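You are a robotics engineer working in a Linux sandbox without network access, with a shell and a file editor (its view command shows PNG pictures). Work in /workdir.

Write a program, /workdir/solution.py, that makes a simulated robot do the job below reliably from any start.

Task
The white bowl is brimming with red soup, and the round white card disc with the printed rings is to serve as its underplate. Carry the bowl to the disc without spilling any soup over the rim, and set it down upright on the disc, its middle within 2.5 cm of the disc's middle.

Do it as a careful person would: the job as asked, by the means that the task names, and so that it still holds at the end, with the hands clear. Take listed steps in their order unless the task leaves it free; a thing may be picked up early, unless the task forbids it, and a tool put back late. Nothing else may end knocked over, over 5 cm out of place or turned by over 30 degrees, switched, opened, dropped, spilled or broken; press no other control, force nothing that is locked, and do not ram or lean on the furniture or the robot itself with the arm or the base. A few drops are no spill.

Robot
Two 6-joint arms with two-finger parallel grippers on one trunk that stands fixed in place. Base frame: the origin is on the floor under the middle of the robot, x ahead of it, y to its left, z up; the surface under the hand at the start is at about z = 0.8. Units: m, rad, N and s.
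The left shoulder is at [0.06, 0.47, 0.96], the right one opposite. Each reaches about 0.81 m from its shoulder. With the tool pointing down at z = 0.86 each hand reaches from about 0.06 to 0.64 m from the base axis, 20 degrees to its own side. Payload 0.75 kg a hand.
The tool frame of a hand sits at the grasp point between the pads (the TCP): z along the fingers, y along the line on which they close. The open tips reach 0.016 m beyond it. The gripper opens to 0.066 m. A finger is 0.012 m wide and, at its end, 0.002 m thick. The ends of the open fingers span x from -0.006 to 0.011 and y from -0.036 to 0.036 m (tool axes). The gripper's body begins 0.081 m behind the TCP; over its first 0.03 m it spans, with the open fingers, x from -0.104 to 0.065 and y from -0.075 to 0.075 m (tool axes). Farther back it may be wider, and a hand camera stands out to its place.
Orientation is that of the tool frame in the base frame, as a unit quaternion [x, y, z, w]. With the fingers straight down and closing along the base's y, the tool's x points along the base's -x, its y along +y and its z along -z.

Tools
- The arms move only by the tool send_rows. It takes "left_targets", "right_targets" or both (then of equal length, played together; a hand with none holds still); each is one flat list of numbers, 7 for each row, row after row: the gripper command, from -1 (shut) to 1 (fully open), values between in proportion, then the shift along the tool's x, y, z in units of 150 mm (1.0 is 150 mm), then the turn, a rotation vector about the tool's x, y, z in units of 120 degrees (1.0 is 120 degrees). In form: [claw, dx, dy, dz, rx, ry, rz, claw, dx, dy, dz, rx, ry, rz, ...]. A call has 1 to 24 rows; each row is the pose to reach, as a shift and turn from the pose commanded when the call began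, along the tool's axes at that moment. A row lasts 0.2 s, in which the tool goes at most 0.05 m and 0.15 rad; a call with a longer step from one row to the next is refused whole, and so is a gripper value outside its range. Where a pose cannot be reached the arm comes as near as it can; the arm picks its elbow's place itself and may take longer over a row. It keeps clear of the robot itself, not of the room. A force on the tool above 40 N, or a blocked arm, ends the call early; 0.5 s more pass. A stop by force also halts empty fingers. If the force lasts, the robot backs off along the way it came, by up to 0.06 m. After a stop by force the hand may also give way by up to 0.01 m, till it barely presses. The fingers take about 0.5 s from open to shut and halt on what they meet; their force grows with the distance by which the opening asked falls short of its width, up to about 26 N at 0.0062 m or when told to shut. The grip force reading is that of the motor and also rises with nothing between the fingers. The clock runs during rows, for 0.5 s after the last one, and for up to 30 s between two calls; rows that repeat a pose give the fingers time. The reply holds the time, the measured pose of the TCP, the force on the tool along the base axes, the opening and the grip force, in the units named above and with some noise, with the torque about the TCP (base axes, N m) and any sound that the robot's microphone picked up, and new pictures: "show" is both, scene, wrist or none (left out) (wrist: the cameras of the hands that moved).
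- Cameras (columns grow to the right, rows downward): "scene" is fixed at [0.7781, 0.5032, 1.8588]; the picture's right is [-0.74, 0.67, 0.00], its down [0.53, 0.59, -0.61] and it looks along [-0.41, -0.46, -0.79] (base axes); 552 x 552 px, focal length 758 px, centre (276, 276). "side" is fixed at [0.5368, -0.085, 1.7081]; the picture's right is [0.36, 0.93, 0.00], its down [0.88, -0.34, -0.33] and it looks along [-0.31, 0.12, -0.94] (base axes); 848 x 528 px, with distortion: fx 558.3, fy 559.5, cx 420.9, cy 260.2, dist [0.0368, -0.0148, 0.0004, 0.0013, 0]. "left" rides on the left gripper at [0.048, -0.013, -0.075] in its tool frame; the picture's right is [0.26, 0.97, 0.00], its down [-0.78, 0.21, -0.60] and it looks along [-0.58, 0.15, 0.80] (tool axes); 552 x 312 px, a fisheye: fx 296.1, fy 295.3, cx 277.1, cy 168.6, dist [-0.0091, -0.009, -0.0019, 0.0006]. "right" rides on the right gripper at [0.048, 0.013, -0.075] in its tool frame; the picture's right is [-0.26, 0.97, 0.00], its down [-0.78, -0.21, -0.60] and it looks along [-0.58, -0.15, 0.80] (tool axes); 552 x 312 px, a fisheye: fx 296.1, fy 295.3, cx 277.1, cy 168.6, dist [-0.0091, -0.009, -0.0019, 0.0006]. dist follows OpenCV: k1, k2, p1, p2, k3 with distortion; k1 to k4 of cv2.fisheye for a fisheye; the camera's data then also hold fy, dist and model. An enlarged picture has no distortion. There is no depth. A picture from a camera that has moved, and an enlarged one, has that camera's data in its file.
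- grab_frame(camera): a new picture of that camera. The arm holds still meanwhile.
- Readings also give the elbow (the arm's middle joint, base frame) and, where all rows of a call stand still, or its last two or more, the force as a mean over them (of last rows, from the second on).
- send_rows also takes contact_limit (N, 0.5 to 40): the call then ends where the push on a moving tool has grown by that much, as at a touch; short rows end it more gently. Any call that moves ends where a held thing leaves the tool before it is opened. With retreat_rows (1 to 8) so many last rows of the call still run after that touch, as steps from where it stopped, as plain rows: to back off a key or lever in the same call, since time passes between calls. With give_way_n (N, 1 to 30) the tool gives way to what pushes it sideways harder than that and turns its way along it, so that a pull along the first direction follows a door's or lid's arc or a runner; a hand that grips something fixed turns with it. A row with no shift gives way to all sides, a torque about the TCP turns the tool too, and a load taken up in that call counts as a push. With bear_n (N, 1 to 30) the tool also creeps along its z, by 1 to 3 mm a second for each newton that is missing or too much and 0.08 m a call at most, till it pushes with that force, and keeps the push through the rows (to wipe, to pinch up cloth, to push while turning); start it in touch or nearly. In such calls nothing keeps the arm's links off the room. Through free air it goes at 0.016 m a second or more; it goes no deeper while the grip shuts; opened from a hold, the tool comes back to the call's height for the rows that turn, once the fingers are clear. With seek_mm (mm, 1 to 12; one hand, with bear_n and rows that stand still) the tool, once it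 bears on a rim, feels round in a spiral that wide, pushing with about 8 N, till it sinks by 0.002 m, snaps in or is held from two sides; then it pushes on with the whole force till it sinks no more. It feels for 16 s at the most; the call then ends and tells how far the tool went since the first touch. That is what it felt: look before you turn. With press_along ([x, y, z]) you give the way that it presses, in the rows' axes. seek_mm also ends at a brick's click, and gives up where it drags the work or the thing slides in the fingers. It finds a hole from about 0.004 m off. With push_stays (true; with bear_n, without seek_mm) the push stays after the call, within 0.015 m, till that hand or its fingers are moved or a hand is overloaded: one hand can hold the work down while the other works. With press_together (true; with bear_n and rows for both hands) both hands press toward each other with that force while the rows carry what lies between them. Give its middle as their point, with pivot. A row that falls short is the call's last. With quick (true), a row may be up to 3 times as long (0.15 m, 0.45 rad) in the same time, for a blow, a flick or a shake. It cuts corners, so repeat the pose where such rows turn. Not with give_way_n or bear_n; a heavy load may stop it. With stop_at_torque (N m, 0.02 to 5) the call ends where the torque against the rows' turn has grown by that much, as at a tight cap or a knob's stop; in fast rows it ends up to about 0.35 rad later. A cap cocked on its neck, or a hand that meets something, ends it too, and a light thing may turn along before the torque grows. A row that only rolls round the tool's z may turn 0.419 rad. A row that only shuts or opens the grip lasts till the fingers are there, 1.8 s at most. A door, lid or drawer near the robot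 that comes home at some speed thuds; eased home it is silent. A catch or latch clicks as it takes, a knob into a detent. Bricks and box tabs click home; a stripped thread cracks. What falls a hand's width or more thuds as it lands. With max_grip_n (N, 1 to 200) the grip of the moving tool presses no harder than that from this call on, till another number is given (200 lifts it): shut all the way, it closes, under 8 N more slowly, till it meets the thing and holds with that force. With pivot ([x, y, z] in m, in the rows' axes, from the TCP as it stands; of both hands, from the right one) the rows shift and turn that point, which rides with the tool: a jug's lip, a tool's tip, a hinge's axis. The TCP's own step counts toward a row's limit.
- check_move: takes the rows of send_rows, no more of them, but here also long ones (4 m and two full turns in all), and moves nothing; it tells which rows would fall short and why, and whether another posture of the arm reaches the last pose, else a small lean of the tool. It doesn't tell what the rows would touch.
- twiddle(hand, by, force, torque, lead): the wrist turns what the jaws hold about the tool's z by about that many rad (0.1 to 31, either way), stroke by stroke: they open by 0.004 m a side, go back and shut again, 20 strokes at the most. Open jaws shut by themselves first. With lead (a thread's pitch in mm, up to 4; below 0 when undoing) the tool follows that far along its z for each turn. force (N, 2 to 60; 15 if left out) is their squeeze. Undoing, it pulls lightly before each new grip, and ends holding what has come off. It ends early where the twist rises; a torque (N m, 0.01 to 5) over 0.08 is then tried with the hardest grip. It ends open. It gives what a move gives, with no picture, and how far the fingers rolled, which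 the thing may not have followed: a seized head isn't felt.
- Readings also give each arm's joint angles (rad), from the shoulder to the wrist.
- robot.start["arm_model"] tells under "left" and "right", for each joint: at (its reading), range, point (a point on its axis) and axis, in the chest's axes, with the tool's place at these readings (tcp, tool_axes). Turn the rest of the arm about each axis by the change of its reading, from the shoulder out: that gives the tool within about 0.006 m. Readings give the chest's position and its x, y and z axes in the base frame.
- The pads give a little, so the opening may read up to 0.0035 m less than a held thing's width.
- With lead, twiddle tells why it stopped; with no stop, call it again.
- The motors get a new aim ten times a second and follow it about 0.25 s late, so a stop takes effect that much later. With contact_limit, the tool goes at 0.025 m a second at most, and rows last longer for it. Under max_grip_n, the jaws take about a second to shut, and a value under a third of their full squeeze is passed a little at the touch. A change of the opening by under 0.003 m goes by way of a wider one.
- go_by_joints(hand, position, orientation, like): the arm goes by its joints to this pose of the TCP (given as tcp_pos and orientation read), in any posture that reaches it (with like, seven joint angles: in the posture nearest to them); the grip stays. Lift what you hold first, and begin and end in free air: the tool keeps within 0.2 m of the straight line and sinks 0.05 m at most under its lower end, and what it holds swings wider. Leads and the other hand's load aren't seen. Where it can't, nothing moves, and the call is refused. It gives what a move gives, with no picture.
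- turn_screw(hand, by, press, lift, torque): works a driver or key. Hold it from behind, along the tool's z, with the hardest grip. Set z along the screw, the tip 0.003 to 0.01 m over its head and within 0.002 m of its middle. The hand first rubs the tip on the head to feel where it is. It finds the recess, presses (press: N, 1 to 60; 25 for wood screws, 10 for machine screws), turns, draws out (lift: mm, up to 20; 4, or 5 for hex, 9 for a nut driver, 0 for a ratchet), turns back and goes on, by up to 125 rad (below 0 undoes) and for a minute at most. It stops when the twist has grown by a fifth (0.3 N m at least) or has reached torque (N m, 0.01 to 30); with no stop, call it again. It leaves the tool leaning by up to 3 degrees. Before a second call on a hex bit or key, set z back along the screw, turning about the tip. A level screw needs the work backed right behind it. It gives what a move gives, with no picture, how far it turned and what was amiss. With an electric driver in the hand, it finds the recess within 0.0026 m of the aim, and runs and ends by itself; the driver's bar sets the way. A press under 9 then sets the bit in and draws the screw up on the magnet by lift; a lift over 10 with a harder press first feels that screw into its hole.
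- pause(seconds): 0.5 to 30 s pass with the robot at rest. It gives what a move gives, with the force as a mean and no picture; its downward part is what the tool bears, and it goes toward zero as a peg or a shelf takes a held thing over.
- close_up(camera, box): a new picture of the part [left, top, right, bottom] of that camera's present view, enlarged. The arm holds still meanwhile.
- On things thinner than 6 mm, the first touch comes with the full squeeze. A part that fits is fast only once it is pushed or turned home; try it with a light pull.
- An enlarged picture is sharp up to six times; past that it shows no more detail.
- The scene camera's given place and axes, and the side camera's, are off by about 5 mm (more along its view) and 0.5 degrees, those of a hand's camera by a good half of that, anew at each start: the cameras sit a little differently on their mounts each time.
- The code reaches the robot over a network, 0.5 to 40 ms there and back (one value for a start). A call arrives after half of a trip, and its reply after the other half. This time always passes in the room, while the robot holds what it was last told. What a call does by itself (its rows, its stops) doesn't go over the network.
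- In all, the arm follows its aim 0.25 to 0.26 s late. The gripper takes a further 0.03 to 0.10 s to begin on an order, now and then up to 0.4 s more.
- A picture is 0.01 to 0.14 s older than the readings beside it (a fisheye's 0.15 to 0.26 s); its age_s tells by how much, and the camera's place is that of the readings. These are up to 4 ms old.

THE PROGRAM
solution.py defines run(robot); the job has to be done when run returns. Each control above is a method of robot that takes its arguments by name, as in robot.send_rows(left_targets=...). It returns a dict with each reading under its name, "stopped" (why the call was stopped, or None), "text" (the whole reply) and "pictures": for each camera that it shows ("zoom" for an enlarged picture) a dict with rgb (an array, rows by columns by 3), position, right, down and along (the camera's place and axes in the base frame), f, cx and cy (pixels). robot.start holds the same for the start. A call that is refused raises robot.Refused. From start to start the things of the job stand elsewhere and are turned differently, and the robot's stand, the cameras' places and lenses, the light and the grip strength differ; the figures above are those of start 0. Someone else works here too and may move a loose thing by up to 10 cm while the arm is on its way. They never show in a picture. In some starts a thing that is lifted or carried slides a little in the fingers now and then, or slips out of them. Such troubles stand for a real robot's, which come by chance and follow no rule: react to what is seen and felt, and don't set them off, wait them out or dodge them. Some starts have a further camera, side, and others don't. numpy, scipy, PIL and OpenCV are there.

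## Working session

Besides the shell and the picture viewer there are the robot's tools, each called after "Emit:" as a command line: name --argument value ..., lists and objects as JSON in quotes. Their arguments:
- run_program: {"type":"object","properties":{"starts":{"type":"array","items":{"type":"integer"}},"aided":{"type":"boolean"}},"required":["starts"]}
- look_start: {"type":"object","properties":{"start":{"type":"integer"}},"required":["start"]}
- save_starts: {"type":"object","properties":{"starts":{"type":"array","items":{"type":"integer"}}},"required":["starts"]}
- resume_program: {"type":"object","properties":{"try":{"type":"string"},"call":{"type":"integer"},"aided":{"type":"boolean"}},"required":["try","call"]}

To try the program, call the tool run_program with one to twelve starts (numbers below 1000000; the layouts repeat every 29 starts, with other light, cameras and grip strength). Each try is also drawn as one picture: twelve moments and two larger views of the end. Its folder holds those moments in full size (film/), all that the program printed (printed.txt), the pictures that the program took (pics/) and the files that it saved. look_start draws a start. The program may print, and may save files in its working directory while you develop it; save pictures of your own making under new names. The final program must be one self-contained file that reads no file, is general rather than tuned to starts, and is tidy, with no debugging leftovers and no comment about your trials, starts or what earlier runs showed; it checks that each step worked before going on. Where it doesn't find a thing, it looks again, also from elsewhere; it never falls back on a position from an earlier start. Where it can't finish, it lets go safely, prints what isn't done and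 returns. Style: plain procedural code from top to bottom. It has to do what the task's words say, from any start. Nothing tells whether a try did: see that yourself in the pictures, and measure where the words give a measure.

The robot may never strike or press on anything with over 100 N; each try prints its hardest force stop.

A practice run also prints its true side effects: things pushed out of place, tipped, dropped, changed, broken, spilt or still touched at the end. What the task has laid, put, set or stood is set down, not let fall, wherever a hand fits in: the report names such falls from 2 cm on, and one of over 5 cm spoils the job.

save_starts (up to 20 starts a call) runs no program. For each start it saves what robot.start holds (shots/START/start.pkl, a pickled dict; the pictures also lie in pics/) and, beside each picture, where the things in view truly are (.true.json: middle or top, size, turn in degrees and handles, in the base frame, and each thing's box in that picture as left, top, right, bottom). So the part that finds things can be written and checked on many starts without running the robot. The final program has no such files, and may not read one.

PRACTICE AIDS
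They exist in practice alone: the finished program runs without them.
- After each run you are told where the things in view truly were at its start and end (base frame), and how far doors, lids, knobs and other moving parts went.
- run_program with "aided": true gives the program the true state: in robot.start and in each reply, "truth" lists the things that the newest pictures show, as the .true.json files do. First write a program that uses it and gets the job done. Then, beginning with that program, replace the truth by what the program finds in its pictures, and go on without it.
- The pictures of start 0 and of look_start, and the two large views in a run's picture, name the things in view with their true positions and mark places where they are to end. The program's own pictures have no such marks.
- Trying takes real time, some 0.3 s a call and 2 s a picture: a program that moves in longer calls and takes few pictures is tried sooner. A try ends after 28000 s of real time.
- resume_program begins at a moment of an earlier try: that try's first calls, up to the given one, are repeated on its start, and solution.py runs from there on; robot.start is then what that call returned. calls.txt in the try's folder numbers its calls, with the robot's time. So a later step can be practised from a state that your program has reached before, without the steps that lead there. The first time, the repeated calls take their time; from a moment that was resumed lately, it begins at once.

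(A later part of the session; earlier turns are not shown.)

```bash
cd /workdir && sed -n 420,807p solution.py
```

```text
        edges.append(points[row[:, 0], strength.argmax(1)][strength.max(1) > 0.3] - picture["position"])
    return edges


def fit_bowl(picture, guess, spread, spans):
    """Fit the bowl to its edges: the rim's 'centre' and 'normal', the soup's 'up' and 'depth'.
    'spread' says how far these four may be from the guess. None if too little of it shows."""
    eye = picture["position"]
    across = spokes(guess["normal"], 4)[:2]

    def bowl_of(x):
        x = x * np.repeat(spread, [3, 2, 2, 1])
        normal = unit(guess["normal"] + x[3:5] @ across)
        up = unit(normal + guess["up"] - guess["normal"] + x[5:7] @ across)
        return {"centre": guess["centre"] + x[:3], "normal": normal, "up": up, "depth": guess["depth"] + x[7]}

    def meet(rays, bowl, drop, plane):
        """Radius and height, in the bowl's own axes, where the rays meet a plane under the rim."""
        origin = eye - bowl["centre"]
        points = origin - rays * ((origin + drop * bowl["normal"]) @ plane / (rays @ plane))[:, None]
        height = points @ bowl["normal"]
        return np.linalg.norm(points - np.outer(height, bowl["normal"]), axis=1), height

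    def misses(x):
        bowl = bowl_of(x)
        normal = bowl["normal"]
        radius, height = meet(inner, bowl, bowl["depth"], bowl["up"])
        soup = np.maximum(radius - WALL_SLOPE * height, meet(inner, bowl, 0, normal)[0]) - RIM_INNER
        rim = np.minimum(meet(outer, bowl, RIM_ROUNDING, normal)[0] - RIM_OUTER,
                         meet(outer, bowl, 0, normal)[0] - RIM_INNER)
        return np.r_[soup, rim]

    def costs(x):
        miss = misses(x) / max(span / 10, 0.0003)
        return np.r_[0.5 * np.sign(miss) * np.sqrt(np.log1p(miss ** 2)), x]

    x = np.zeros(8)
    for span in spans:
        inner, outer = rim_edges(picture, bowl_of(x), span)
        if len(inner) + len(outer) < 25:
            return None
        x = least_squares(costs, x, max_nfev=25).x
    good = np.abs(misses(x)) < 0.0006
    return {**bowl_of(x), "soup_points": int(good[:len(inner)].sum()), "rim_points": int(good[len(inner):].sum())}


# ---------------------------------------------------------------- keeping track

def in_clear_view(hands, eye, place):
    """Whether both arms keep well away from the line of sight to a place."""
    points = []
    for hand in hands:
        wrist = hand["position"] - WRIST * hand["rotation"][:, 2]
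        joints = [hand["shoulder"], hand["reply"][hand["side"] + "_elbow"], wrist, hand["position"]]
        points += [np.linspace(a, b, 6) for a, b in zip(joints, joints[1:])]
    return np.linalg.norm(np.cross(np.vstack(points) - eye, unit(place - eye)), axis=1).min() > 0.22


def covers_disc(sight):
    return sight["bowl"] is not None and sight["disc"] is not None and apart(sight["bowl"], sight["disc"]) < 0.11


def look_round(hands, sights, held=None, lifted=0.0, also=()):
    """Note in 'sights' where each camera sees bowl and disc. A held bowl tells each camera's
    'shift' against the hand. Returns whether the disc's middle was seen."""
    robot, seen = hands[0]["robot"], False
    for camera in [name for name in ("scene", "side") if name in robot.start["pictures"]] + list(also):
        sight = sights.setdefault(camera, {"bowl": None, "disc": None, "shift": np.zeros(3),
                                           "pale ground": False, "guesses": 0})
        picture = grab(robot, camera)
        score, rim = find_bowl(picture, TABLE + BOWL_HEIGHT + lifted)
        sight["bowl"] = rim = rim if score > SURE_SCORE else None
        if held is not None:
            if rim is not None and apart(rim, held + sight["shift"]) < 0.03:
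                sight["shift"] = rim - held
            rim = np.r_[(held + sight["shift"])[:2], TABLE + BOWL_HEIGHT + lifted]
        score, disc = find_disc(picture, rim)
        if score > SURE_SCORE:
            seen = True
            sight["pale ground"] |= pale_ground(picture, rim, disc)
        elif covers_disc(sight) and sight["guesses"] < MOST_GUESSES:
            disc = follow_disc(picture, sight, in_clear_view(hands, picture["position"], sight["disc"]))
            sight["guesses"] += disc is not None
        else:
            disc = None
        if disc is not None:
            if any(other["disc"] is not None and apart(disc, other["disc"]) > (0.015 if other is sight else 0.04)
                   for other in sights.values()):
                forget(sights, "disc")
            sight["disc"] = disc
    return seen


def forget(sights, thing):
    for sight in sights.values():
        sight[thing] = None


def place_of(sights, thing):
    """Where the hand would find the thing, or None. Cameras whose shift is known go first."""
    known = [sight for sight in sights.values() if sight[thing] is not None]
    known = [sight for sight in known if sight["shift"].any()] or known
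    return np.mean([sight[thing] - sight["shift"] for sight in known], 0) if known else None


def survey(hands, sights):
    """Find bowl and disc with the hands out of the way, and what is missing from other places.
    A disc that the bowl now covers counts as lying where it was last seen."""
    for hand in hands:
        park(hand)
    forget(sights, "bowl")
    seen = look_round(hands, sights)
    for ahead, hand in [(ahead, hand) for ahead in (0.32, 0.2, 0.42) for hand in hands]:
        bowl, disc = place_of(sights, "bowl"), place_of(sights, "disc")
        if bowl is not None and disc is not None and (seen or apart(bowl, disc) < 0.07):
            return bowl, disc
        glide(hand, np.array([ahead, 0.1 * hand["sign"], 1.1]), FINGERS_DOWN, 0.13)
        seen |= look_round(hands, sights, also=[hand["side"]])
        park(hand)
    return place_of(sights, "bowl"), place_of(sights, "disc") if seen else None


# ---------------------------------------------------------------- taking hold

def pinch_pose(hand, bowl, lean=0.0):
    """The tool's pose with a finger on either side of the wall, where it faces the hand's shoulder."""
    back = turn(UP * bearing(bowl["centre"], hand["shoulder"]))[:, 0]
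    along = -np.cos(FLARE) * UP - np.sin(FLARE) * back
    closing = hand["sign"] * (np.cos(FLARE) * back - np.sin(FLARE) * UP)
    level = turn(between(UP, bowl["normal"]))
    wall = bowl["centre"] + level @ (PINCH_RADIUS * back + PINCH_DEPTH / 2 * along)
    rotation = level @ np.stack([np.cross(closing, along), closing, along], 1) @ turn([-hand["sign"] * lean, 0, 0])
    return wall - rotation @ PAD, rotation


def look_at_standing(hand, bowl):
    """The standing bowl as the hand's camera sees it, or None if it is not near that place."""
    picture = grab(hand["robot"], hand["side"])
    score, place = find_bowl(picture, bowl["centre"][2])
    if score > 0.3 and apart(place, bowl["centre"]) > 0.05:
        return None
    guesses = [bowl, {**bowl, "centre": place}] if score > 0.3 else [bowl]
    fits = [fit_bowl(picture, guess, (0.02, 0.05, 0.01, 0.0002), (0.016, 0.008, 0.004, 0.002)) for guess in guesses]
    return best_fit(fits, 15)


def best_fit(fits, least):
    fits = [fit for fit in fits if fit and min(fit["soup_points"], fit["rim_points"]) >= least]
    return max(fits, key=lambda fit: fit["soup_points"] + fit["rim_points"], default=None)


def straddle(hand, place):
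    """Bring the open fingers down over the wall, looking on the way. Returns the bowl, or None."""
    bowl = {"centre": place, "normal": UP, "up": UP, "depth": SOUP_DEPTH}
    set_opening(hand, 0.066)
    for height, speed, allowed in ((0.10, 0.13, 0.05), (0.045, 0.05, 0.015)):
        position, rotation = pinch_pose(hand, bowl)
        if not glide(hand, position - height * rotation[:, 2], rotation, speed):
            return None
        expected, bowl = bowl["centre"], look_at_standing(hand, bowl)
        if bowl is None or apart(expected, bowl["centre"]) > allowed:
            return None

    set_opening(hand, 0.032)
    lean = np.clip((UPRIGHT_REACH - apart(bowl["centre"], hand["shoulder"])) / WRIST, 0, LEAN)
    for attempt in range(4):
        goal = inverse(hand, *pinch_pose(hand, bowl, lean), hand["angles"])
        if not sweep(hand, goal, 0.03):
            return None
        expected, bowl = bowl["centre"], look_at_standing(hand, bowl)
        if bowl is None or apart(expected, bowl["centre"]) > 0.01:
            return None
        position, rotation = pinch_pose(hand, bowl, lean)
        miss = np.abs(rotation.T @ (position - hand["position"]))
        if np.all(miss < np.array([0.003, 0.0018, 0.0025]) + 0.0005 * attempt):
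            return bowl
    return None


def squeeze(hand, bowl):
    """Grip the wall without wrenching the bowl round: touch it lightly with the fingers steeper than
    the wall, which presses it to the table, then lay the pads on and tighten little by little."""
    set_opening(hand, 0.016)
    set_opening(hand, 0, rows=2, max_grip_n=3)
    rotation = pinch_pose(hand, bowl)[1]
    position = hand["position"] + (hand["rotation"] - rotation) @ PAD
    goal = inverse(hand, position, rotation, hand["angles"])
    if not sweep(hand, goal, 0.015):
        sweep(hand, goal, 0.015)
    for force in (5, 7, 9, 12, 16, 200):
        set_opening(hand, 0, rows=2, max_grip_n=force)
    note_seat(hand, bowl)


def holds(hand):
    reply, side = hand["reply"], hand["side"]
    return 0.002 < reply[side + "_opening"] < 0.008 and reply[side + "_finger_force"] > 10


# ---------------------------------------------------------------- carrying

def note_seat(hand, bowl):
    """Note where the bowl sits in the hand."""
    hand["seat"] = hand["rotation"].T @ (bowl["centre"] - hand["position"])
    hand["seat_normal"] = hand["rotation"].T @ bowl["normal"]


def look_at_held(hand, bowl):
    """The held bowl once the soup lies still; one that is not in its seat is sought lower down.
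    What does not show is taken as last seen in the hand. Notes whether the bowl is 'in_sight' at all."""
    guess = {**bowl, "centre": hand["position"] + hand["rotation"] @ hand["seat"],
             "normal": hand["rotation"] @ hand["seat_normal"]}
    fits = []
    for slide in (0, 0.008, 0.016):
        play(hand, [hand["command"]] * 2)
        picture = grab(hand["robot"], hand["side"])
        fits.append(fit_bowl(picture, guess, (0.003, 0.02, 0.05, 1e-5), (0.012, 0.005, 0.002)))
        if best_fit(fits, 24):
            break
        lower = {**guess, "centre": guess["centre"] - slide * UP}
        fits.append(fit_bowl(picture, lower, (0.015, 0.08, 0.05, 1e-5), (0.02, 0.01, 0.005, 0.002)))
    whole = best_fit(fits, 24) or best_fit(fits, 14)
    rim = max((fit for fit in fits if fit and fit["rim_points"] >= 24), key=lambda fit: fit["rim_points"], default=None)
    hand["in_sight"] = bool(whole or rim)
    bowl = whole or {**guess, "centre": (rim or guess)["centre"]}
    note_seat(hand, bowl)
    return bowl


def levelled(hand, bowl):
    """The tool's rotation that brings the rim level with the soup."""
    fix = between(bowl["normal"], bowl["up"])
    size = np.linalg.norm(fix)
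    return turn(fix * np.clip(1 - np.radians(0.25) / max(size, 1e-9), 0, 0.85)) @ hand["rotation"]


def nudge(hand, bowl, rise, level=True):
    """Raise or lower the bowl a little by one joint alone, levelling it about the wrist.
    That joint is the shoulder, but a stretched arm lifts by the elbow."""
    rotation = levelled(hand, bowl) if level else hand["rotation"]
    left = rise - ((rotation - hand["rotation"]) @ (hand["seat"] + WRIST * UP))[2]
    goal = hand["angles"].copy()
    if left * rise > 0:
        joint = ELBOW if rise > 0 and stretched(hand, goal) else SHOULDER
        motion = forward(hand, goal)[2][:, joint]
        goal[joint] += left / (motion[:3] - np.cross(motion[3:], WRIST * hand["rotation"][:, 2]))[2]
    sweep(hand, with_rotation(hand, goal, rotation), 0.008, -np.sign(rise))
    return look_at_held(hand, bowl)


def carry_step(hand, bowl, goal):
    """Move the bowl a short way toward the goal, level and straight ahead of the wrist."""
    centre = bowl["centre"]
    share = 1 / np.ceil(apart(centre, goal) / CARRY_STEP)
    level = levelled(hand, bowl)
    while True:
        target = np.r_[(centre + share * (goal - centre))[:2], goal[2]]
        ahead = level @ (hand["seat"] + WRIST * UP)
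        off_line = (bearing(hand["shoulder"], target) - bearing((0, 0), ahead) + np.pi) % (2 * np.pi) - np.pi
        yaw = turn(UP * np.clip(off_line, -0.17, 0.17))
        rotation = yaw @ level
        position = target - rotation @ hand["seat"]
        angles = inverse(hand, position, rotation, hand["angles"])
        if not strains(hand, angles) or abs(angles[ELBOW] - hand["angles"][ELBOW]) < np.radians(6) or share < 0.02:
            break
        share *= 0.8
    travel(hand, angles, ARCH_SPEED if strains(hand, angles) else CARRY_SPEED)
    return look_at_held(hand, {**bowl, "up": yaw @ bowl["up"]})


def handover_place(hand, other, bowl, disc):
    """Where to set the bowl down for the other hand, or None if this hand is to finish."""
    reach = apart(disc, hand["shoulder"])
    if reach < LOW_REACH or apart(disc, other["shoulder"]) > reach - 0.015:
        return None
    points = np.stack(np.meshgrid(np.arange(0.28, 0.5, 0.01), np.arange(-0.2, 0.2, 0.01)), -1).reshape(-1, 2)
    from_bowl, from_disc, giving, taking = (np.linalg.norm(points - place[:2], axis=1)
                                            for place in (bowl, disc, hand["shoulder"], other["shoulder"]))
    stretch = np.maximum(giving, taking)
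    cost = from_bowl + from_disc + 0.7 * stretch
    cost += 10 * (np.maximum(stretch - EASY_REACH, 0) + np.maximum(0.13 - from_disc, 0))
    return points[cost.argmin()]


def within_reach(hand, place):
    shoulder = hand["shoulder"][:2]
    return shoulder + (place[:2] - shoulder) * min(1, FULL_REACH / apart(place, shoulder))


def carry(hand, other, bowl, floor, sights):
    """Lift the bowl and take it over the disc, or to the other hand, watching the disc on the way.
    'floor' is the rim's height while the bowl stands. It ends early where the grip gives,
    the bowl is lost from sight or the arm is stopped again and again."""
    first_seat, planned, stop, bearing_load = hand["seat"], None, None, False
    hand["loaded"], hand["stops"] = True, 0
    for _ in range(60):
        slid = np.linalg.norm((hand["seat"] - first_seat)[1:]) > 0.008
        if slid or not holds(hand) or not hand["in_sight"] or hand["stops"] > 2:
            break
        height = bowl["centre"][2] - floor
        if height < (0.7 if planned is None else 0.5) * CARRY_HEIGHT or not bearing_load:
            before = hand["angles"]
            bowl = nudge(hand, bowl, 0.003)
            joint = ELBOW if stretched(hand, before) else SHOULDER
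            bearing_load = before[joint] - hand["angles"][joint] > 0.001 or height > CARRY_HEIGHT
            continue
        if planned is None:
            hand["lag"][:, ELBOW] += LOADED_LAG[ELBOW]
        look_round([hand, other], sights, bowl["centre"], height)
        disc = place_of(sights, "disc")
        if planned is None or apart(disc, planned) > 0.02:
            planned, stop = disc, handover_place(hand, other, bowl["centre"], disc)
        goal = within_reach(hand, disc) if stop is None else stop
        if apart(bowl["centre"], goal) < (0.006 if stop is None else 0.015):
            break
        bowl = carry_step(hand, bowl, np.r_[goal, floor + CARRY_HEIGHT])
    return bowl


def set_down(hand, bowl, floor):
    """Lower the bowl till it sinks no more. Friction can hold the arm up too, and each nudge
    leans harder on it, so for every millimetre that the bowl seems to lack, one has to fail."""
    stalls = 0
    for _ in range(30):
        height = bowl["centre"][2] - floor
        if not holds(hand) or stalls >= max(2, round(height / 0.001)) or height < -0.015:
            break
        before = bowl["centre"][2]
        bowl = nudge(hand, bowl, -0.003, level=stalls == 0)
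        stalls = stalls + 1 if before - bowl["centre"][2] < 0.001 else 0


def let_go(hand):
    """Ease the grip, open the fingers and draw them up out of the bowl."""
    if hand["claw"] == -1:
        for force in (14, 5):
            set_opening(hand, 0, max_grip_n=force)
        set_opening(hand, 0.012, rows=2)
        set_opening(hand, 0.030)
    hand["loaded"] = False
    hand["lag"] = LAG.copy()
    back = turn(UP * bearing(hand["position"], hand["shoulder"]))[:, 0]
    for way, speed in ((0.02 * (UP - hand["rotation"][:, 2]), 0.03), (0.06 * UP + 0.02 * back, 0.08)):
        glide(hand, hand["position"] + way, hand["rotation"], speed)


# ---------------------------------------------------------------- the job

def choose_hands(hands, bowl, disc):
    """The hand that is to take the bowl, then the other one."""
    def stretch(hand):
        pick = apart(bowl, hand["shoulder"])
        return 1 + pick if pick > LOW_REACH else max(pick + 0.015, apart(disc, hand["shoulder"]))
    return sorted(hands, key=stretch)


def move_bowl(hand, other, place, sights):
    """One go with one hand: take the bowl, carry it as far as goes well, set it down and let go."""
    bowl = straddle(hand, place)
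    if bowl is not None:
        floor = bowl["centre"][2]
        for sight in sights.values():
            if sight["bowl"] is not None and apart(sight["bowl"], bowl["centre"]) < 0.03:
                sight["shift"] = sight["bowl"] - bowl["centre"]
        squeeze(hand, bowl)
        bowl = look_at_held(hand, bowl)
        set_down(hand, carry(hand, other, bowl, floor, sights), floor)
    let_go(hand)


def run(robot):
    hands = [new_hand(robot, side) for side in ("left", "right")]
    sights = {}
    for goes_left in range(8, -1, -1):
        bowl, disc = survey(hands, sights)
        if bowl is None or disc is None:
            print("Not done: the", "bowl" if bowl is None else "disc", "is nowhere to be seen.")
            return
        miss = apart(bowl, disc)
        hand, other = choose_hands(hands, bowl, disc)
        reach = apart(bowl, hand["shoulder"])
        if miss < (0.015 if reach < LOW_REACH else 0.02):
            print(f"The bowl stands on the disc, about {miss * 1000:.0f} mm from its middle.")
            return
        if goes_left == 0 or reach > FULL_REACH + 0.01:
            break
        move_bowl(hand, other, bowl, sights)
    print(f"Not done: the bowl stands {miss * 100:.1f} cm from the disc's middle.")
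```

Emit:
run_program --starts '[183,185,186,187,188,189,192,193,194,196,197,198]' --aided false

```text
start 183: the program ran to its end; ended at 124 s after 98 calls; force stops 0; side effects: none; picture: runs/057_start183/film.png
truly, at the start (base frame, m): bead bowl middle [0.344, 0.009, 0.826], turned 161.0 degrees; braiding disc middle [0.545, 0.172, 0.801], turned -134.0 degrees; crimp bead packet middle [0.695, -0.046, 0.802], turned -90.0 degrees; gift box lid middle [0.545, 0.355, 0.824], turned -86.0 degrees; eye pin bag middle [0.717, -0.108, 0.801], turned -90.0 degrees; crimp tube packet middle [0.703, 0.032, 0.804], turned -90.0 degrees; drop earring middle [0.72, -0.021, 0.806], turned -90.0 degrees; gift box middle [0.545, 0.355, 0.815], turned -86.0 degrees; toggle bar middle [0.731, -0.051, 0.802], turned -90.0 degrees; eye pin bag zip middle [0.738, -0.11, 0.801], turned to -0.0 degrees (shut 0.0, open 80.0); dark bracelet last link middle [0.745, -0.067, 0.802], turned to -0.0 degrees (shut 0.0, open 100.0); spray bottle trigger middle [0.342, 0.625, 1.025], turned to -0.0 degrees (shut 0.0, open 20.0)
truly, at the end (base frame, m): bead bowl middle [0.55, 0.17, 0.827], turned -175.0 degrees; braiding disc middle [0.548, 0.171, 0.801], turned -134.0 degrees; spray bottle trigger middle [0.342, 0.625, 1.025], turned to -0.0 degrees (shut 0.0, open 20.0); spray bottle middle [0.305, 0.625, 0.935], turned 180.0 degrees; gift box lid middle [0.545, 0.355, 0.824], turned -86.0 degrees; sponge middle [0.415, 0.625, 0.816]; chasing hammer middle [0.273, -0.697, 0.812], turned 88.0 degrees; steel bench block middle [0.545, -0.47, 0.81], turned -85.0 degrees; gift box middle [0.545, 0.355, 0.815], turned -86.0 degrees; order card middle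 [0.385, -0.635, 0.8], turned -87.0 degrees; rubber stamp middle [0.54, -0.58, 0.839], turned -10.0 degrees; silver bangle middle [0.545, 0.53, 0.804], turned -90.0 degrees; measuring jug middle [0.335, 0.77, 0.872], turned 110.0 degrees; resin pendant middle [0.613, 0.473, 0.803], turned -30.0 degrees; copper blank middle [0.615, -0.475, 0.801], turned -90.0 degrees; silver ring middle [0.615, 0.53, 0.803], turned -90.0 degrees
truly, parts that move: eye pin bag zip turns from 0 (shut) to 80 (open) degrees: -0 at the start, -0 to -0 on the way, -0 at the end; dark bracelet last link turns from 0 (shut) to 100 (open) degrees: -0 at the start, -0 to -0 on the way, -0 at the end; spray bottle trigger turns from 0 (shut) to 20 (open) degrees: -0 at the start, -0 to -0 on the way, -0 at the end; tweezer leg turns from 0 (shut) to 8 (open) degrees: -0 at the start, -0 to -0 on the way, -0 at the end; head pin bag zip turns from 0 (shut) to 80 (open) degrees: -0 at the start, -0 to -0 on the way, -0 at the end; amber bracelet first link turns from 0 (shut) to 100 (open) degrees: -0 at the start, -0 to -0 on the way, -0 at the end
The bowl stands on the disc, about 4 mm from its middle.

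start 185: the program ran to its end; ended at 219 s after 177 calls; force stops 0; side effects: none; picture: runs/057_start185/film.png
truly, at the start (base frame, m): bead bowl middle [0.369, -0.291, 0.826], turned -9.0 degrees; braiding disc middle [0.465, 0.094, 0.801], turned -115.0 degrees; gift box lid middle [0.545, 0.305, 0.824], turned -86.0 degrees; gift box middle [0.545, 0.305, 0.815], turned -86.0 degrees; crimp tube packet middle [0.703, -0.018, 0.804], turned -90.0 degrees; crimp bead packet middle [0.695, -0.096, 0.802], turned -90.0 degrees; dip dish middle [0.655, 0.25, 0.815], turned -90.0 degrees; head pin bag middle [0.731, 0.055, 0.803], turned -90.0 degrees; tweezers middle [0.712, 0.107, 0.803], turned -90.0 degrees; drop earring middle [0.72, -0.071, 0.806], turned -90.0 degrees; tweezer leg middle [0.723, 0.109, 0.803], turned to -0.0 degrees (shut 0.0, open 8.0); toggle bar middle [0.731, -0.101, 0.802], turned -90.0 degrees; crystal bead earring middle [0.748, -0.051, 0.802], turned -90.0 degrees
truly, at the end (base frame, m): bead bowl middle [0.472, 0.091, 0.827], turned 36.0 degrees; braiding disc middle [0.467, 0.092, 0.801], turned -115.0 degrees; spray bottle middle [0.305, 0.575, 0.935], turned 180.0 degrees; gift box lid middle [0.545, 0.305, 0.824], turned -86.0 degrees; measuring jug middle [0.335, 0.72, 0.872], turned 110.0 degrees; steel bench block middle [0.545, -0.52, 0.81], turned -85.0 degrees; gift box middle [0.545, 0.305, 0.815], turned -86.0 degrees; chasing hammer middle [0.273, -0.747, 0.812], turned 88.0 degrees; order card middle [0.385, -0.685, 0.8], turned -87.0 degrees; rubber stamp middle [0.54, -0.63, 0.839], turned -10.0 degrees; resin pendant middle [0.613, 0.423, 0.803], turned -30.0 degrees; silver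 ring middle [0.615, 0.48, 0.803], turned -90.0 degrees; copper blank middle [0.615, -0.525, 0.801], turned -90.0 degrees; copper wire reel middle [0.64, 0.335, 0.81], turned -90.0 degrees
truly, parts that move: tweezer leg turns from 0 (shut) to 8 (open) degrees: -0 at the start, -0 to -0 on the way, -0 at the end; eye pin bag zip turns from 0 (shut) to 80 (open) degrees: -0 at the start, -0 to -0 on the way, -0 at the end; dark bracelet last link turns from 0 (shut) to 100 (open) degrees: -0 at the start, -0 to -0 on the way, -0 at the end; head pin bag zip turns from 0 (shut) to 80 (open) degrees: -0 at the start, -0 to -0 on the way, -0 at the end; amber bracelet first link turns from 0 (shut) to 100 (open) degrees: -0 at the start, -0 to -0 on the way, -0 at the end; amber bracelet second link turns from 0 (shut) to 100 (open) degrees: -0 at the start, -0 to -0 on the way, -0 at the end
The bowl stands on the disc, about 6 mm from its middle.

start 186: the program ran to its end; ended at 121 s after 96 calls; force stops 0; side effects: none; picture: runs/057_start186/film.png
truly, at the start (base frame, m): bead bowl middle [0.38, 0.018, 0.826], turned -172.0 degrees; braiding disc middle [0.59, 0.157, 0.801], turned 36.0 degrees; gift box lid middle [0.545, 0.355, 0.824], turned -86.0 degrees; gift box middle [0.545, 0.355, 0.815], turned -86.0 degrees; spray bottle trigger middle [0.342, 0.625, 1.025], turned to -0.0 degrees (shut 0.0, open 20.0)
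truly, at the end (base frame, m): bead bowl middle [0.594, 0.155, 0.827], turned -143.0 degrees; braiding disc middle [0.593, 0.156, 0.801], turned 36.0 degrees; spray bottle trigger middle [0.342, 0.625, 1.025], turned to -0.0 degrees (shut 0.0, open 20.0); spray bottle middle [0.305, 0.625, 0.935], turned 180.0 degrees; gift box lid middle [0.545, 0.355, 0.824], turned -86.0 degrees; sponge middle [0.415, 0.625, 0.816]; chasing hammer middle [0.273, -0.697, 0.812], turned 88.0 degrees; steel bench block middle [0.545, -0.47, 0.81], turned -85.0 degrees; gift box middle [0.545, 0.355, 0.815], turned -86.0 degrees; order card middle [0.385, -0.635, 0.8], turned -87.0 degrees; rubber stamp middle [0.54, -0.58, 0.839], turned -10.0 degrees; silver bangle middle [0.545, 0.53, 0.804], turned -90.0 degrees; measuring jug middle [0.335, 0.77, 0.872], turned 110.0 degrees; resin pendant middle [0.613, 0.473, 0.803], turned -30.0 degrees; copper blank middle [0.615, -0.475, 0.801], turned -90.0 degrees; silver ring middle [0.615, 0.53, 0.803], turned -90.0 degrees
truly, parts that move: spray bottle trigger turns from 0 (shut) to 20 (open) degrees: -0 at the start, -0 to -0 on the way, -0 at the end; tweezer leg turns from 0 (shut) to 8 (open) degrees: -0 at the start, -0 to -0 on the way, -0 at the end; head pin bag zip turns from 0 (shut) to 80 (open) degrees: -0 at the start, -0 to -0 on the way, -0 at the end; amber bracelet first link turns from 0 (shut) to 100 (open) degrees: -0 at the start, -0 to -0 on the way, -0 at the end
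The bowl stands on the disc, about 3 mm from its middle.

start 187: the program ran to its end; ended at 114 s after 90 calls; force stops 0; side effects: none; picture: runs/057_start187/film.png
truly, at the start (base frame, m): bead bowl middle [0.326, -0.038, 0.826], turned 26.0 degrees; braiding disc middle [0.48, 0.032, 0.801], turned -118.0 degrees; gift box lid middle [0.545, 0.355, 0.824], turned -86.0 degrees; gift box middle [0.545, 0.355, 0.815], turned -86.0 degrees; dip dish middle [0.655, 0.3, 0.815], turned -90.0 degrees
truly, at the end (base frame, m): bead bowl middle [0.482, 0.033, 0.827], turned 44.0 degrees; braiding disc middle [0.483, 0.031, 0.801], turned -117.0 degrees; spray bottle trigger middle [0.342, 0.625, 1.025], turned to -0.0 degrees (shut 0.0, open 20.0); spray bottle middle [0.305, 0.625, 0.935], turned -180.0 degrees; gift box lid middle [0.545, 0.355, 0.824], turned -86.0 degrees; sponge middle [0.415, 0.625, 0.816]; chasing hammer middle [0.273, -0.697, 0.812], turned 88.0 degrees; steel bench block middle [0.545, -0.47, 0.81], turned -85.0 degrees; gift box middle [0.545, 0.355, 0.815], turned -86.0 degrees; order card middle [0.385, -0.635, 0.8], turned -87.0 degrees; rubber stamp middle [0.54, -0.58, 0.839], turned -10.0 degrees; silver bangle middle [0.545, 0.53, 0.804], turned -90.0 degrees; measuring jug middle [0.335, 0.77, 0.872], turned 110.0 degrees; resin pendant middle [0.613, 0.473, 0.803], turned -30.0 degrees; copper blank middle [0.615, -0.475, 0.801], turned -90.0 degrees; silver ring middle [0.615, 0.53, 0.803], turned -90.0 degrees
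truly, parts that move: spray bottle trigger turns from 0 (shut) to 20 (open) degrees: -0 at the start, -0 to -0 on the way, -0 at the end; tweezer leg turns from 0 (shut) to 8 (open) degrees: -0 at the start, -0 to -0 on the way, -0 at the end; dark bracelet last link turns from 0 (shut) to 100 (open) degrees: -0 at the start, -0 to -0 on the way, -0 at the end
The bowl stands on the disc, about 2 mm from its middle.

start 188: the program ran to its end; ended at 206 s after 179 calls; force stops 0; side effects: none; picture: runs/057_start188/film.png
truly, at the start (base frame, m): bead bowl middle [0.455, -0.067, 0.826], turned 11.0 degrees; braiding disc middle [0.571, 0.071, 0.801], turned 52.0 degrees; gift box lid middle [0.595, 0.355, 0.824], turned -86.0 degrees; gift box middle [0.595, 0.355, 0.815], turned -86.0 degrees; dip dish middle [0.705, 0.3, 0.815], turned -90.0 degrees
truly, at the end (base frame, m): bead bowl middle [0.574, 0.069, 0.827], turned 31.0 degrees; braiding disc middle [0.573, 0.07, 0.801], turned 52.0 degrees; spray bottle middle [0.355, 0.625, 0.935], turned 180.0 degrees; chasing hammer middle [0.323, -0.697, 0.812], turned 88.0 degrees; sponge middle [0.465, 0.625, 0.816]; order card middle [0.435, -0.635, 0.8], turned -87.0 degrees; gift box lid middle [0.595, 0.355, 0.824], turned -86.0 degrees; steel bench block middle [0.595, -0.47, 0.81], turned -85.0 degrees; gift box middle [0.595, 0.355, 0.815], turned -86.0 degrees; silver bangle middle [0.595, 0.53, 0.804], turned -90.0 degrees; measuring jug middle [0.385, 0.77, 0.872], turned 110.0 degrees; rubber stamp middle [0.59, -0.58, 0.839], turned -10.0 degrees
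truly, parts that move: spray bottle trigger turns from 0 (shut) to 20 (open) degrees: -0 at the start, -0 to -0 on the way, -0 at the end; eye pin bag zip turns from 0 (shut) to 80 (open) degrees: -0 at the start, -0 to -0 on the way, -0 at the end; dark bracelet last link turns from 0 (shut) to 100 (open) degrees: -0 at the start, -0 to -0 on the way, -0 at the end; earring hook turns from 0 (shut) to 80 (open) degrees: 0 at the start, 0 to 0 on the way, 0 at the end; dark bracelet tenth link turns from 0 (shut) to 100 (open) degrees: -0 at the start, -0 to -0 on the way, -0 at the end; tweezer leg turns from 0 (shut) to 8 (open) degrees: -0 at the start, -0 to -0 on the way, -0 at the end; head pin bag zip turns from 0 (shut) to 80 (open) degrees: -0 at the start, -0 to -0 on the way, -0 at the end
The bowl stands on the disc, about 2 mm from its middle.

start 189: the program ran to its end; ended at 200 s after 165 calls; force stops 0; side effects: none; picture: runs/057_start189/film.png
truly, at the start (base frame, m): bead bowl middle [0.366, -0.117, 0.826], turned 80.0 degrees; braiding disc middle [0.507, 0.1, 0.801], turned 82.0 degrees; gift box lid middle [0.545, 0.355, 0.824], turned -86.0 degrees; gift box middle [0.545, 0.355, 0.815], turned -86.0 degrees; dip dish middle [0.655, 0.3, 0.815], turned -90.0 degrees
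truly, at the end (base frame, m): bead bowl middle [0.513, 0.098, 0.827], turned 106.0 degrees; braiding disc middle [0.51, 0.098, 0.801], turned 82.0 degrees; spray bottle trigger middle [0.342, 0.625, 1.025], turned to -0.0 degrees (shut 0.0, open 20.0); spray bottle middle [0.305, 0.625, 0.935], turned -180.0 degrees; gift box lid middle [0.545, 0.355, 0.824], turned -86.0 degrees; sponge middle [0.415, 0.625, 0.816]; gift box middle [0.545, 0.355, 0.815], turned -86.0 degrees; chasing hammer middle [0.273, -0.697, 0.812], turned 88.0 degrees; steel bench block middle [0.545, -0.47, 0.81], turned -85.0 degrees; order card middle [0.385, -0.635, 0.8], turned -87.0 degrees; silver bangle middle [0.545, 0.53, 0.804], turned -90.0 degrees; rubber stamp middle [0.54, -0.58, 0.839], turned -10.0 degrees; measuring jug middle [0.335, 0.77, 0.872], turned 110.0 degrees; resin pendant middle [0.613, 0.473, 0.803], turned -30.0 degrees; copper blank middle [0.615, -0.475, 0.801], turned -90.0 degrees; silver ring middle [0.615, 0.53, 0.803], turned -90.0 degrees
truly, parts that move: spray bottle trigger turns from 0 (shut) to 20 (open) degrees: -0 at the start, -0 to -0 on the way, -0 at the end; eye pin bag zip turns from 0 (shut) to 80 (open) degrees: -0 at the start, -0 to -0 on the way, -0 at the end; dark bracelet last link turns from 0 (shut) to 100 (open) degrees: -0 at the start, -0 to -0 on the way, -0 at the end; tweezer leg turns from 0 (shut) to 8 (open) degrees: -0 at the start, -0 to -0 on the way, -0 at the end; head pin bag zip turns from 0 (shut) to 80 (open) degrees: -0 at the start, -0 to -0 on the way, -0 at the end
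The bowl stands on the disc, about 4 mm from its middle.

start 192: the program ran to its end; ended at 120 s after 93 calls; force stops 0; side effects: none; picture: runs/057_start192/film.png
truly, at the start (base frame, m): bead bowl middle [0.362, 0.019, 0.826], turned 113.0 degrees; braiding disc middle [0.557, 0.131, 0.801], turned -76.0 degrees; gift box lid middle [0.595, 0.355, 0.824], turned -86.0 degrees; gift box middle [0.595, 0.355, 0.815], turned -86.0 degrees; spray bottle trigger middle [0.392, 0.625, 1.025], turned to -0.0 degrees (shut 0.0, open 20.0); spray bottle middle [0.355, 0.625, 0.935], turned 180.0 degrees; crimp bead packet middle [0.745, -0.046, 0.802], turned -90.0 degrees; dip dish middle [0.705, 0.3, 0.815], turned -90.0 degrees
truly, at the end (base frame, m): bead bowl middle [0.559, 0.13, 0.827], turned 146.0 degrees; braiding disc middle [0.56, 0.129, 0.801], turned -76.0 degrees; spray bottle middle [0.355, 0.625, 0.935], turned 180.0 degrees; chasing hammer middle [0.323, -0.697, 0.812], turned 88.0 degrees; sponge middle [0.465, 0.625, 0.816]; order card middle [0.435, -0.635, 0.8], turned -87.0 degrees; gift box lid middle [0.595, 0.355, 0.824], turned -86.0 degrees; steel bench block middle [0.595, -0.47, 0.81], turned -85.0 degrees; gift box middle [0.595, 0.355, 0.815], turned -86.0 degrees; measuring jug middle [0.385, 0.77, 0.872], turned 110.0 degrees; silver bangle middle [0.595, 0.53, 0.804], turned -90.0 degrees; rubber stamp middle [0.59, -0.58, 0.839], turned -10.0 degrees
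truly, parts that move: spray bottle trigger turns from 0 (shut) to 20 (open) degrees: -0 at the start, -0 to -0 on the way, -0 at the end; tweezer leg turns from 0 (shut) to 8 (open) degrees: -0 at the start, -0 to -0 on the way, -0 at the end; head pin bag zip turns from 0 (shut) to 80 (open) degrees: -0 at the start, -0 to -0 on the way, -0 at the end
The bowl stands on the disc, about 0 mm from its middle.

start 193: the program ran to its end; ended at 205 s after 168 calls; force stops 0; side effects: none; picture: runs/057_start193/film.png
truly, at the start (base frame, m): bead bowl middle [0.322, -0.203, 0.826], turned -87.0 degrees; braiding disc middle [0.502, 0.033, 0.801], turned -71.0 degrees; gift box lid middle [0.545, 0.305, 0.824], turned -86.0 degrees; gift box middle [0.545, 0.305, 0.815], turned -86.0 degrees; dip dish middle [0.655, 0.25, 0.815], turned -90.0 degrees; copper wire reel middle [0.64, 0.335, 0.81], turned -90.0 degrees; tweezers middle [0.712, 0.107, 0.803], turned -90.0 degrees; crimp tube packet middle [0.703, -0.018, 0.804], turned -90.0 degrees; tweezer leg middle [0.723, 0.109, 0.803], turned to -0.0 degrees (shut 0.0, open 8.0); head pin bag middle [0.731, 0.055, 0.803], turned -90.0 degrees
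truly, at the end (base frame, m): bead bowl middle [0.503, 0.031, 0.827], turned -69.0 degrees; braiding disc middle [0.504, 0.032, 0.801], turned -71.0 degrees; spray bottle middle [0.305, 0.575, 0.935], turned -180.0 degrees; gift box lid middle [0.545, 0.305, 0.824], turned -86.0 degrees; steel bench block middle [0.545, -0.52, 0.81], turned -85.0 degrees; gift box middle [0.545, 0.305, 0.815], turned -86.0 degrees; chasing hammer middle [0.273, -0.747, 0.812], turned 88.0 degrees; order card middle [0.385, -0.685, 0.8], turned -87.0 degrees; rubber stamp middle [0.54, -0.63, 0.839], turned -10.0 degrees; silver ring middle [0.615, 0.48, 0.803], turned -90.0 degrees; copper blank middle [0.615, -0.525, 0.801], turned -90.0 degrees; copper wire reel middle [0.64, 0.335, 0.81], turned -90.0 degrees
truly, parts that move: tweezer leg turns from 0 (shut) to 8 (open) degrees: -0 at the start, -0 to -0 on the way, -0 at the end; eye pin bag zip turns from 0 (shut) to 80 (open) degrees: -0 at the start, -0 to -0 on the way, -0 at the end; dark bracelet last link turns from 0 (shut) to 100 (open) degrees: -0 at the start, -0 to -0 on the way, -0 at the end; head pin bag zip turns from 0 (shut) to 80 (open) degrees: -0 at the start, -0 to -0 on the way, -0 at the end
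The bowl stands on the disc, about 2 mm from its middle.

start 194: the program ran to its end; ended at 235 s after 203 calls; force stops 0; side effects: none; picture: runs/057_start194/film.png
truly, at the start (base frame, m): bead bowl middle [0.354, -0.295, 0.826], turned 61.0 degrees; braiding disc middle [0.491, 0.047, 0.801], turned 92.0 degrees; gift box lid middle [0.545, 0.305, 0.824], turned -86.0 degrees; gift box middle [0.545, 0.305, 0.815], turned -86.0 degrees; crimp tube packet middle [0.703, -0.018, 0.804], turned -90.0 degrees; dip dish middle [0.655, 0.25, 0.815], turned -90.0 degrees; crimp bead packet middle [0.695, -0.096, 0.802], turned -90.0 degrees; head pin bag middle [0.731, 0.055, 0.803], turned -90.0 degrees; tweezers middle [0.712, 0.107, 0.803], turned -90.0 degrees; tweezer leg middle [0.723, 0.109, 0.803], turned to -0.0 degrees (shut 0.0, open 8.0); drop earring middle [0.72, -0.071, 0.806], turned -90.0 degrees; steel bench block middle [0.545, -0.52, 0.81], turned -85.0 degrees
truly, at the end (base frame, m): bead bowl middle [0.493, 0.045, 0.827], turned 96.0 degrees; braiding disc middle [0.494, 0.045, 0.801], turned 92.0 degrees; spray bottle middle [0.305, 0.575, 0.935], turned 180.0 degrees; gift box lid middle [0.545, 0.305, 0.824], turned -86.0 degrees; silver bangle middle [0.545, 0.48, 0.804], turned -90.0 degrees; steel bench block middle [0.545, -0.52, 0.81], turned -85.0 degrees; gift box middle [0.545, 0.305, 0.815], turned -86.0 degrees; chasing hammer middle [0.273, -0.747, 0.812], turned 88.0 degrees; order card middle [0.385, -0.685, 0.8], turned -87.0 degrees; resin pendant middle [0.613, 0.423, 0.803], turned -30.0 degrees; silver ring middle [0.615, 0.48, 0.803], turned -90.0 degrees; copper blank middle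 [0.615, -0.525, 0.801], turned -90.0 degrees; copper wire reel middle [0.64, 0.335, 0.81], turned -90.0 degrees
truly, parts that move: tweezer leg turns from 0 (shut) to 8 (open) degrees: -0 at the start, -0 to -0 on the way, -0 at the end; eye pin bag zip turns from 0 (shut) to 80 (open) degrees: -0 at the start, -0 to -0 on the way, -0 at the end; dark bracelet last link turns from 0 (shut) to 100 (open) degrees: -0 at the start, -0 to -0 on the way, -0 at the end; head pin bag zip turns from 0 (shut) to 80 (open) degrees: -0 at the start, -0 to -0 on the way, -0 at the end
The bowl stands on the disc, about 2 mm from its middle.

start 196: the program ran to its end; ended at 190 s after 154 calls; force stops 0; side effects: none; picture: runs/057_start196/film.png
truly, at the start (base frame, m): bead bowl middle [0.486, -0.106, 0.826], turned 80.0 degrees; braiding disc middle [0.549, 0.052, 0.801], turned 150.0 degrees
truly, at the end (base frame, m): bead bowl middle [0.55, 0.049, 0.827], turned 107.0 degrees; braiding disc middle [0.552, 0.05, 0.801], turned 150.0 degrees; spray bottle trigger middle [0.392, 0.625, 1.025], turned to -0.0 degrees (shut 0.0, open 20.0); spray bottle middle [0.355, 0.625, 0.935], turned 180.0 degrees; chasing hammer middle [0.323, -0.697, 0.812], turned 88.0 degrees; sponge middle [0.465, 0.625, 0.816]; order card middle [0.435, -0.635, 0.8], turned -87.0 degrees; gift box lid middle [0.595, 0.355, 0.824], turned -86.0 degrees; gift box middle [0.595, 0.355, 0.815], turned -86.0 degrees; steel bench block middle [0.595, -0.47, 0.81], turned -85.0 degrees; silver bangle middle [0.595, 0.53, 0.804], turned -90.0 degrees; measuring jug middle [0.385, 0.77, 0.872], turned 110.0 degrees; resin pendant middle [0.663, 0.473, 0.803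], turned -30.0 degrees
truly, parts that move: spray bottle trigger turns from 0 (shut) to 20 (open) degrees: -0 at the start, -0 to -0 on the way, -0 at the end; eye pin bag zip turns from 0 (shut) to 80 (open) degrees: -0 at the start, -0 to -0 on the way, -0 at the end; dark bracelet last link turns from 0 (shut) to 100 (open) degrees: -0 at the start, -0 to -0 on the way, -0 at the end; earring hook turns from 0 (shut) to 80 (open) degrees: 0 at the start, 0 to 0 on the way, 0 at the end; green bag zip turns from 0 (shut) to 80 (open) degrees: -0 at the start, -0 to -0 on the way, -0 at the end; tweezer leg turns from 0 (shut) to 8 (open) degrees: -0 at the start, -0 to -0 on the way, -0 at the end
The bowl stands on the disc, about 3 mm from its middle.

start 197: the program ran to its end; ended at 213 s after 173 calls; force stops 0; side effects: none; picture: runs/057_start197/film.png
truly, at the start (base frame, m): bead bowl middle [0.519, -0.19, 0.826], turned 30.0 degrees; braiding disc middle [0.552, 0.047, 0.801], turned -83.0 degrees; gift box lid middle [0.595, 0.305, 0.824], turned -86.0 degrees; gift box middle [0.595, 0.305, 0.815], turned -86.0 degrees; dip dish middle [0.705, 0.25, 0.815], turned -90.0 degrees
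truly, at the end (base frame, m): bead bowl middle [0.554, 0.047, 0.827], turned 54.0 degrees; braiding disc middle [0.554, 0.045, 0.801], turned -83.0 degrees; chasing hammer middle [0.323, -0.747, 0.812], turned 88.0 degrees; gift box lid middle [0.595, 0.305, 0.824], turned -86.0 degrees; silver bangle middle [0.595, 0.48, 0.804], turned -90.0 degrees; steel bench block middle [0.595, -0.52, 0.81], turned -85.0 degrees; gift box middle [0.595, 0.305, 0.815], turned -86.0 degrees; order card middle [0.435, -0.685, 0.8], turned -87.0 degrees; rubber stamp middle [0.59, -0.63, 0.839], turned -10.0 degrees
truly, parts that move: eye pin bag zip turns from 0 (shut) to 80 (open) degrees: -0 at the start, -0 to -0 on the way, -0 at the end; dark bracelet last link turns from 0 (shut) to 100 (open) degrees: -0 at the start, -0 to -0 on the way, -0 at the end; green bag zip turns from 0 (shut) to 80 (open) degrees: -0 at the start, -0 to -0 on the way, -0 at the end; earring hook turns from 0 (shut) to 80 (open) degrees: 0 at the start, 0 to 0 on the way, 0 at the end; dark bracelet tenth link turns from 0 (shut) to 100 (open) degrees: -0 at the start, -0 to -0 on the way, -0 at the end; tweezer leg turns from 0 (shut) to 8 (open) degrees: -0 at the start, -0 to -0 on the way, -0 at the end; head pin bag zip turns from 0 (shut) to 80 (open) degrees: -0 at the start, -0 to -0 on the way, -0 at the end
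The bowl stands on the disc, about 1 mm from its middle.

start 198: the program ran to its end; ended at 247 s after 192 calls; force stops 0; side effects: none; picture: runs/057_start198/film.png
truly, at the start (base frame, m): bead bowl middle [0.435, 0.026, 0.826], turned -68.0 degrees; braiding disc middle [0.546, 0.17, 0.801], turned 36.0 degrees; gift box lid middle [0.545, 0.405, 0.824], turned -86.0 degrees; crimp bead packet middle [0.695, 0.004, 0.802], turned -90.0 degrees; gift box middle [0.545, 0.405, 0.815], turned -86.0 degrees; eye pin bag middle [0.718, -0.058, 0.801], turned -90.0 degrees
truly, at the end (base frame, m): bead bowl middle [0.549, 0.167, 0.827], turned -35.0 degrees; braiding disc middle [0.548, 0.166, 0.801], turned 36.0 degrees; spray bottle middle [0.305, 0.675, 0.935], turned -180.0 degrees; chasing hammer middle [0.273, -0.647, 0.812], turned 88.0 degrees; order card middle [0.385, -0.585, 0.8], turned -87.0 degrees; gift box lid middle [0.545, 0.405, 0.824], turned -86.0 degrees; gift box middle [0.545, 0.405, 0.815], turned -86.0 degrees; rubber stamp middle [0.54, -0.53, 0.839], turned -10.0 degrees; steel bench block middle [0.545, -0.42, 0.81], turned -85.0 degrees; sponge middle [0.415, 0.675, 0.816]; silver bangle middle [0.545, 0.58, 0.804], turned -90.0 degrees; copper blank middle [0.615, -0.425, 0.801], turned -90.0 degrees; resin pendant middle [0.613, 0.523, 0.803], turned -30.0 degrees; copper wire reel middle [0.64, 0.435, 0.81], turned -90.0 degrees; dip dish middle [0.655, 0.35, 0.815], turned -90.0 degrees; silver ring middle [0.615, 0.58, 0.803], turned -90.0 degrees
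truly, parts that move: spray bottle trigger turns from 0 (shut) to 20 (open) degrees: -0 at the start, -0 to -0 on the way, -0 at the end; tweezer leg turns from 0 (shut) to 8 (open) degrees: -0 at the start, -0 to -0 on the way, -0 at the end; head pin bag zip turns from 0 (shut) to 80 (open) degrees: -0 at the start, -0 to -0 on the way, -0 at the end
The bowl stands on the disc, about 2 mm from its middle.
```

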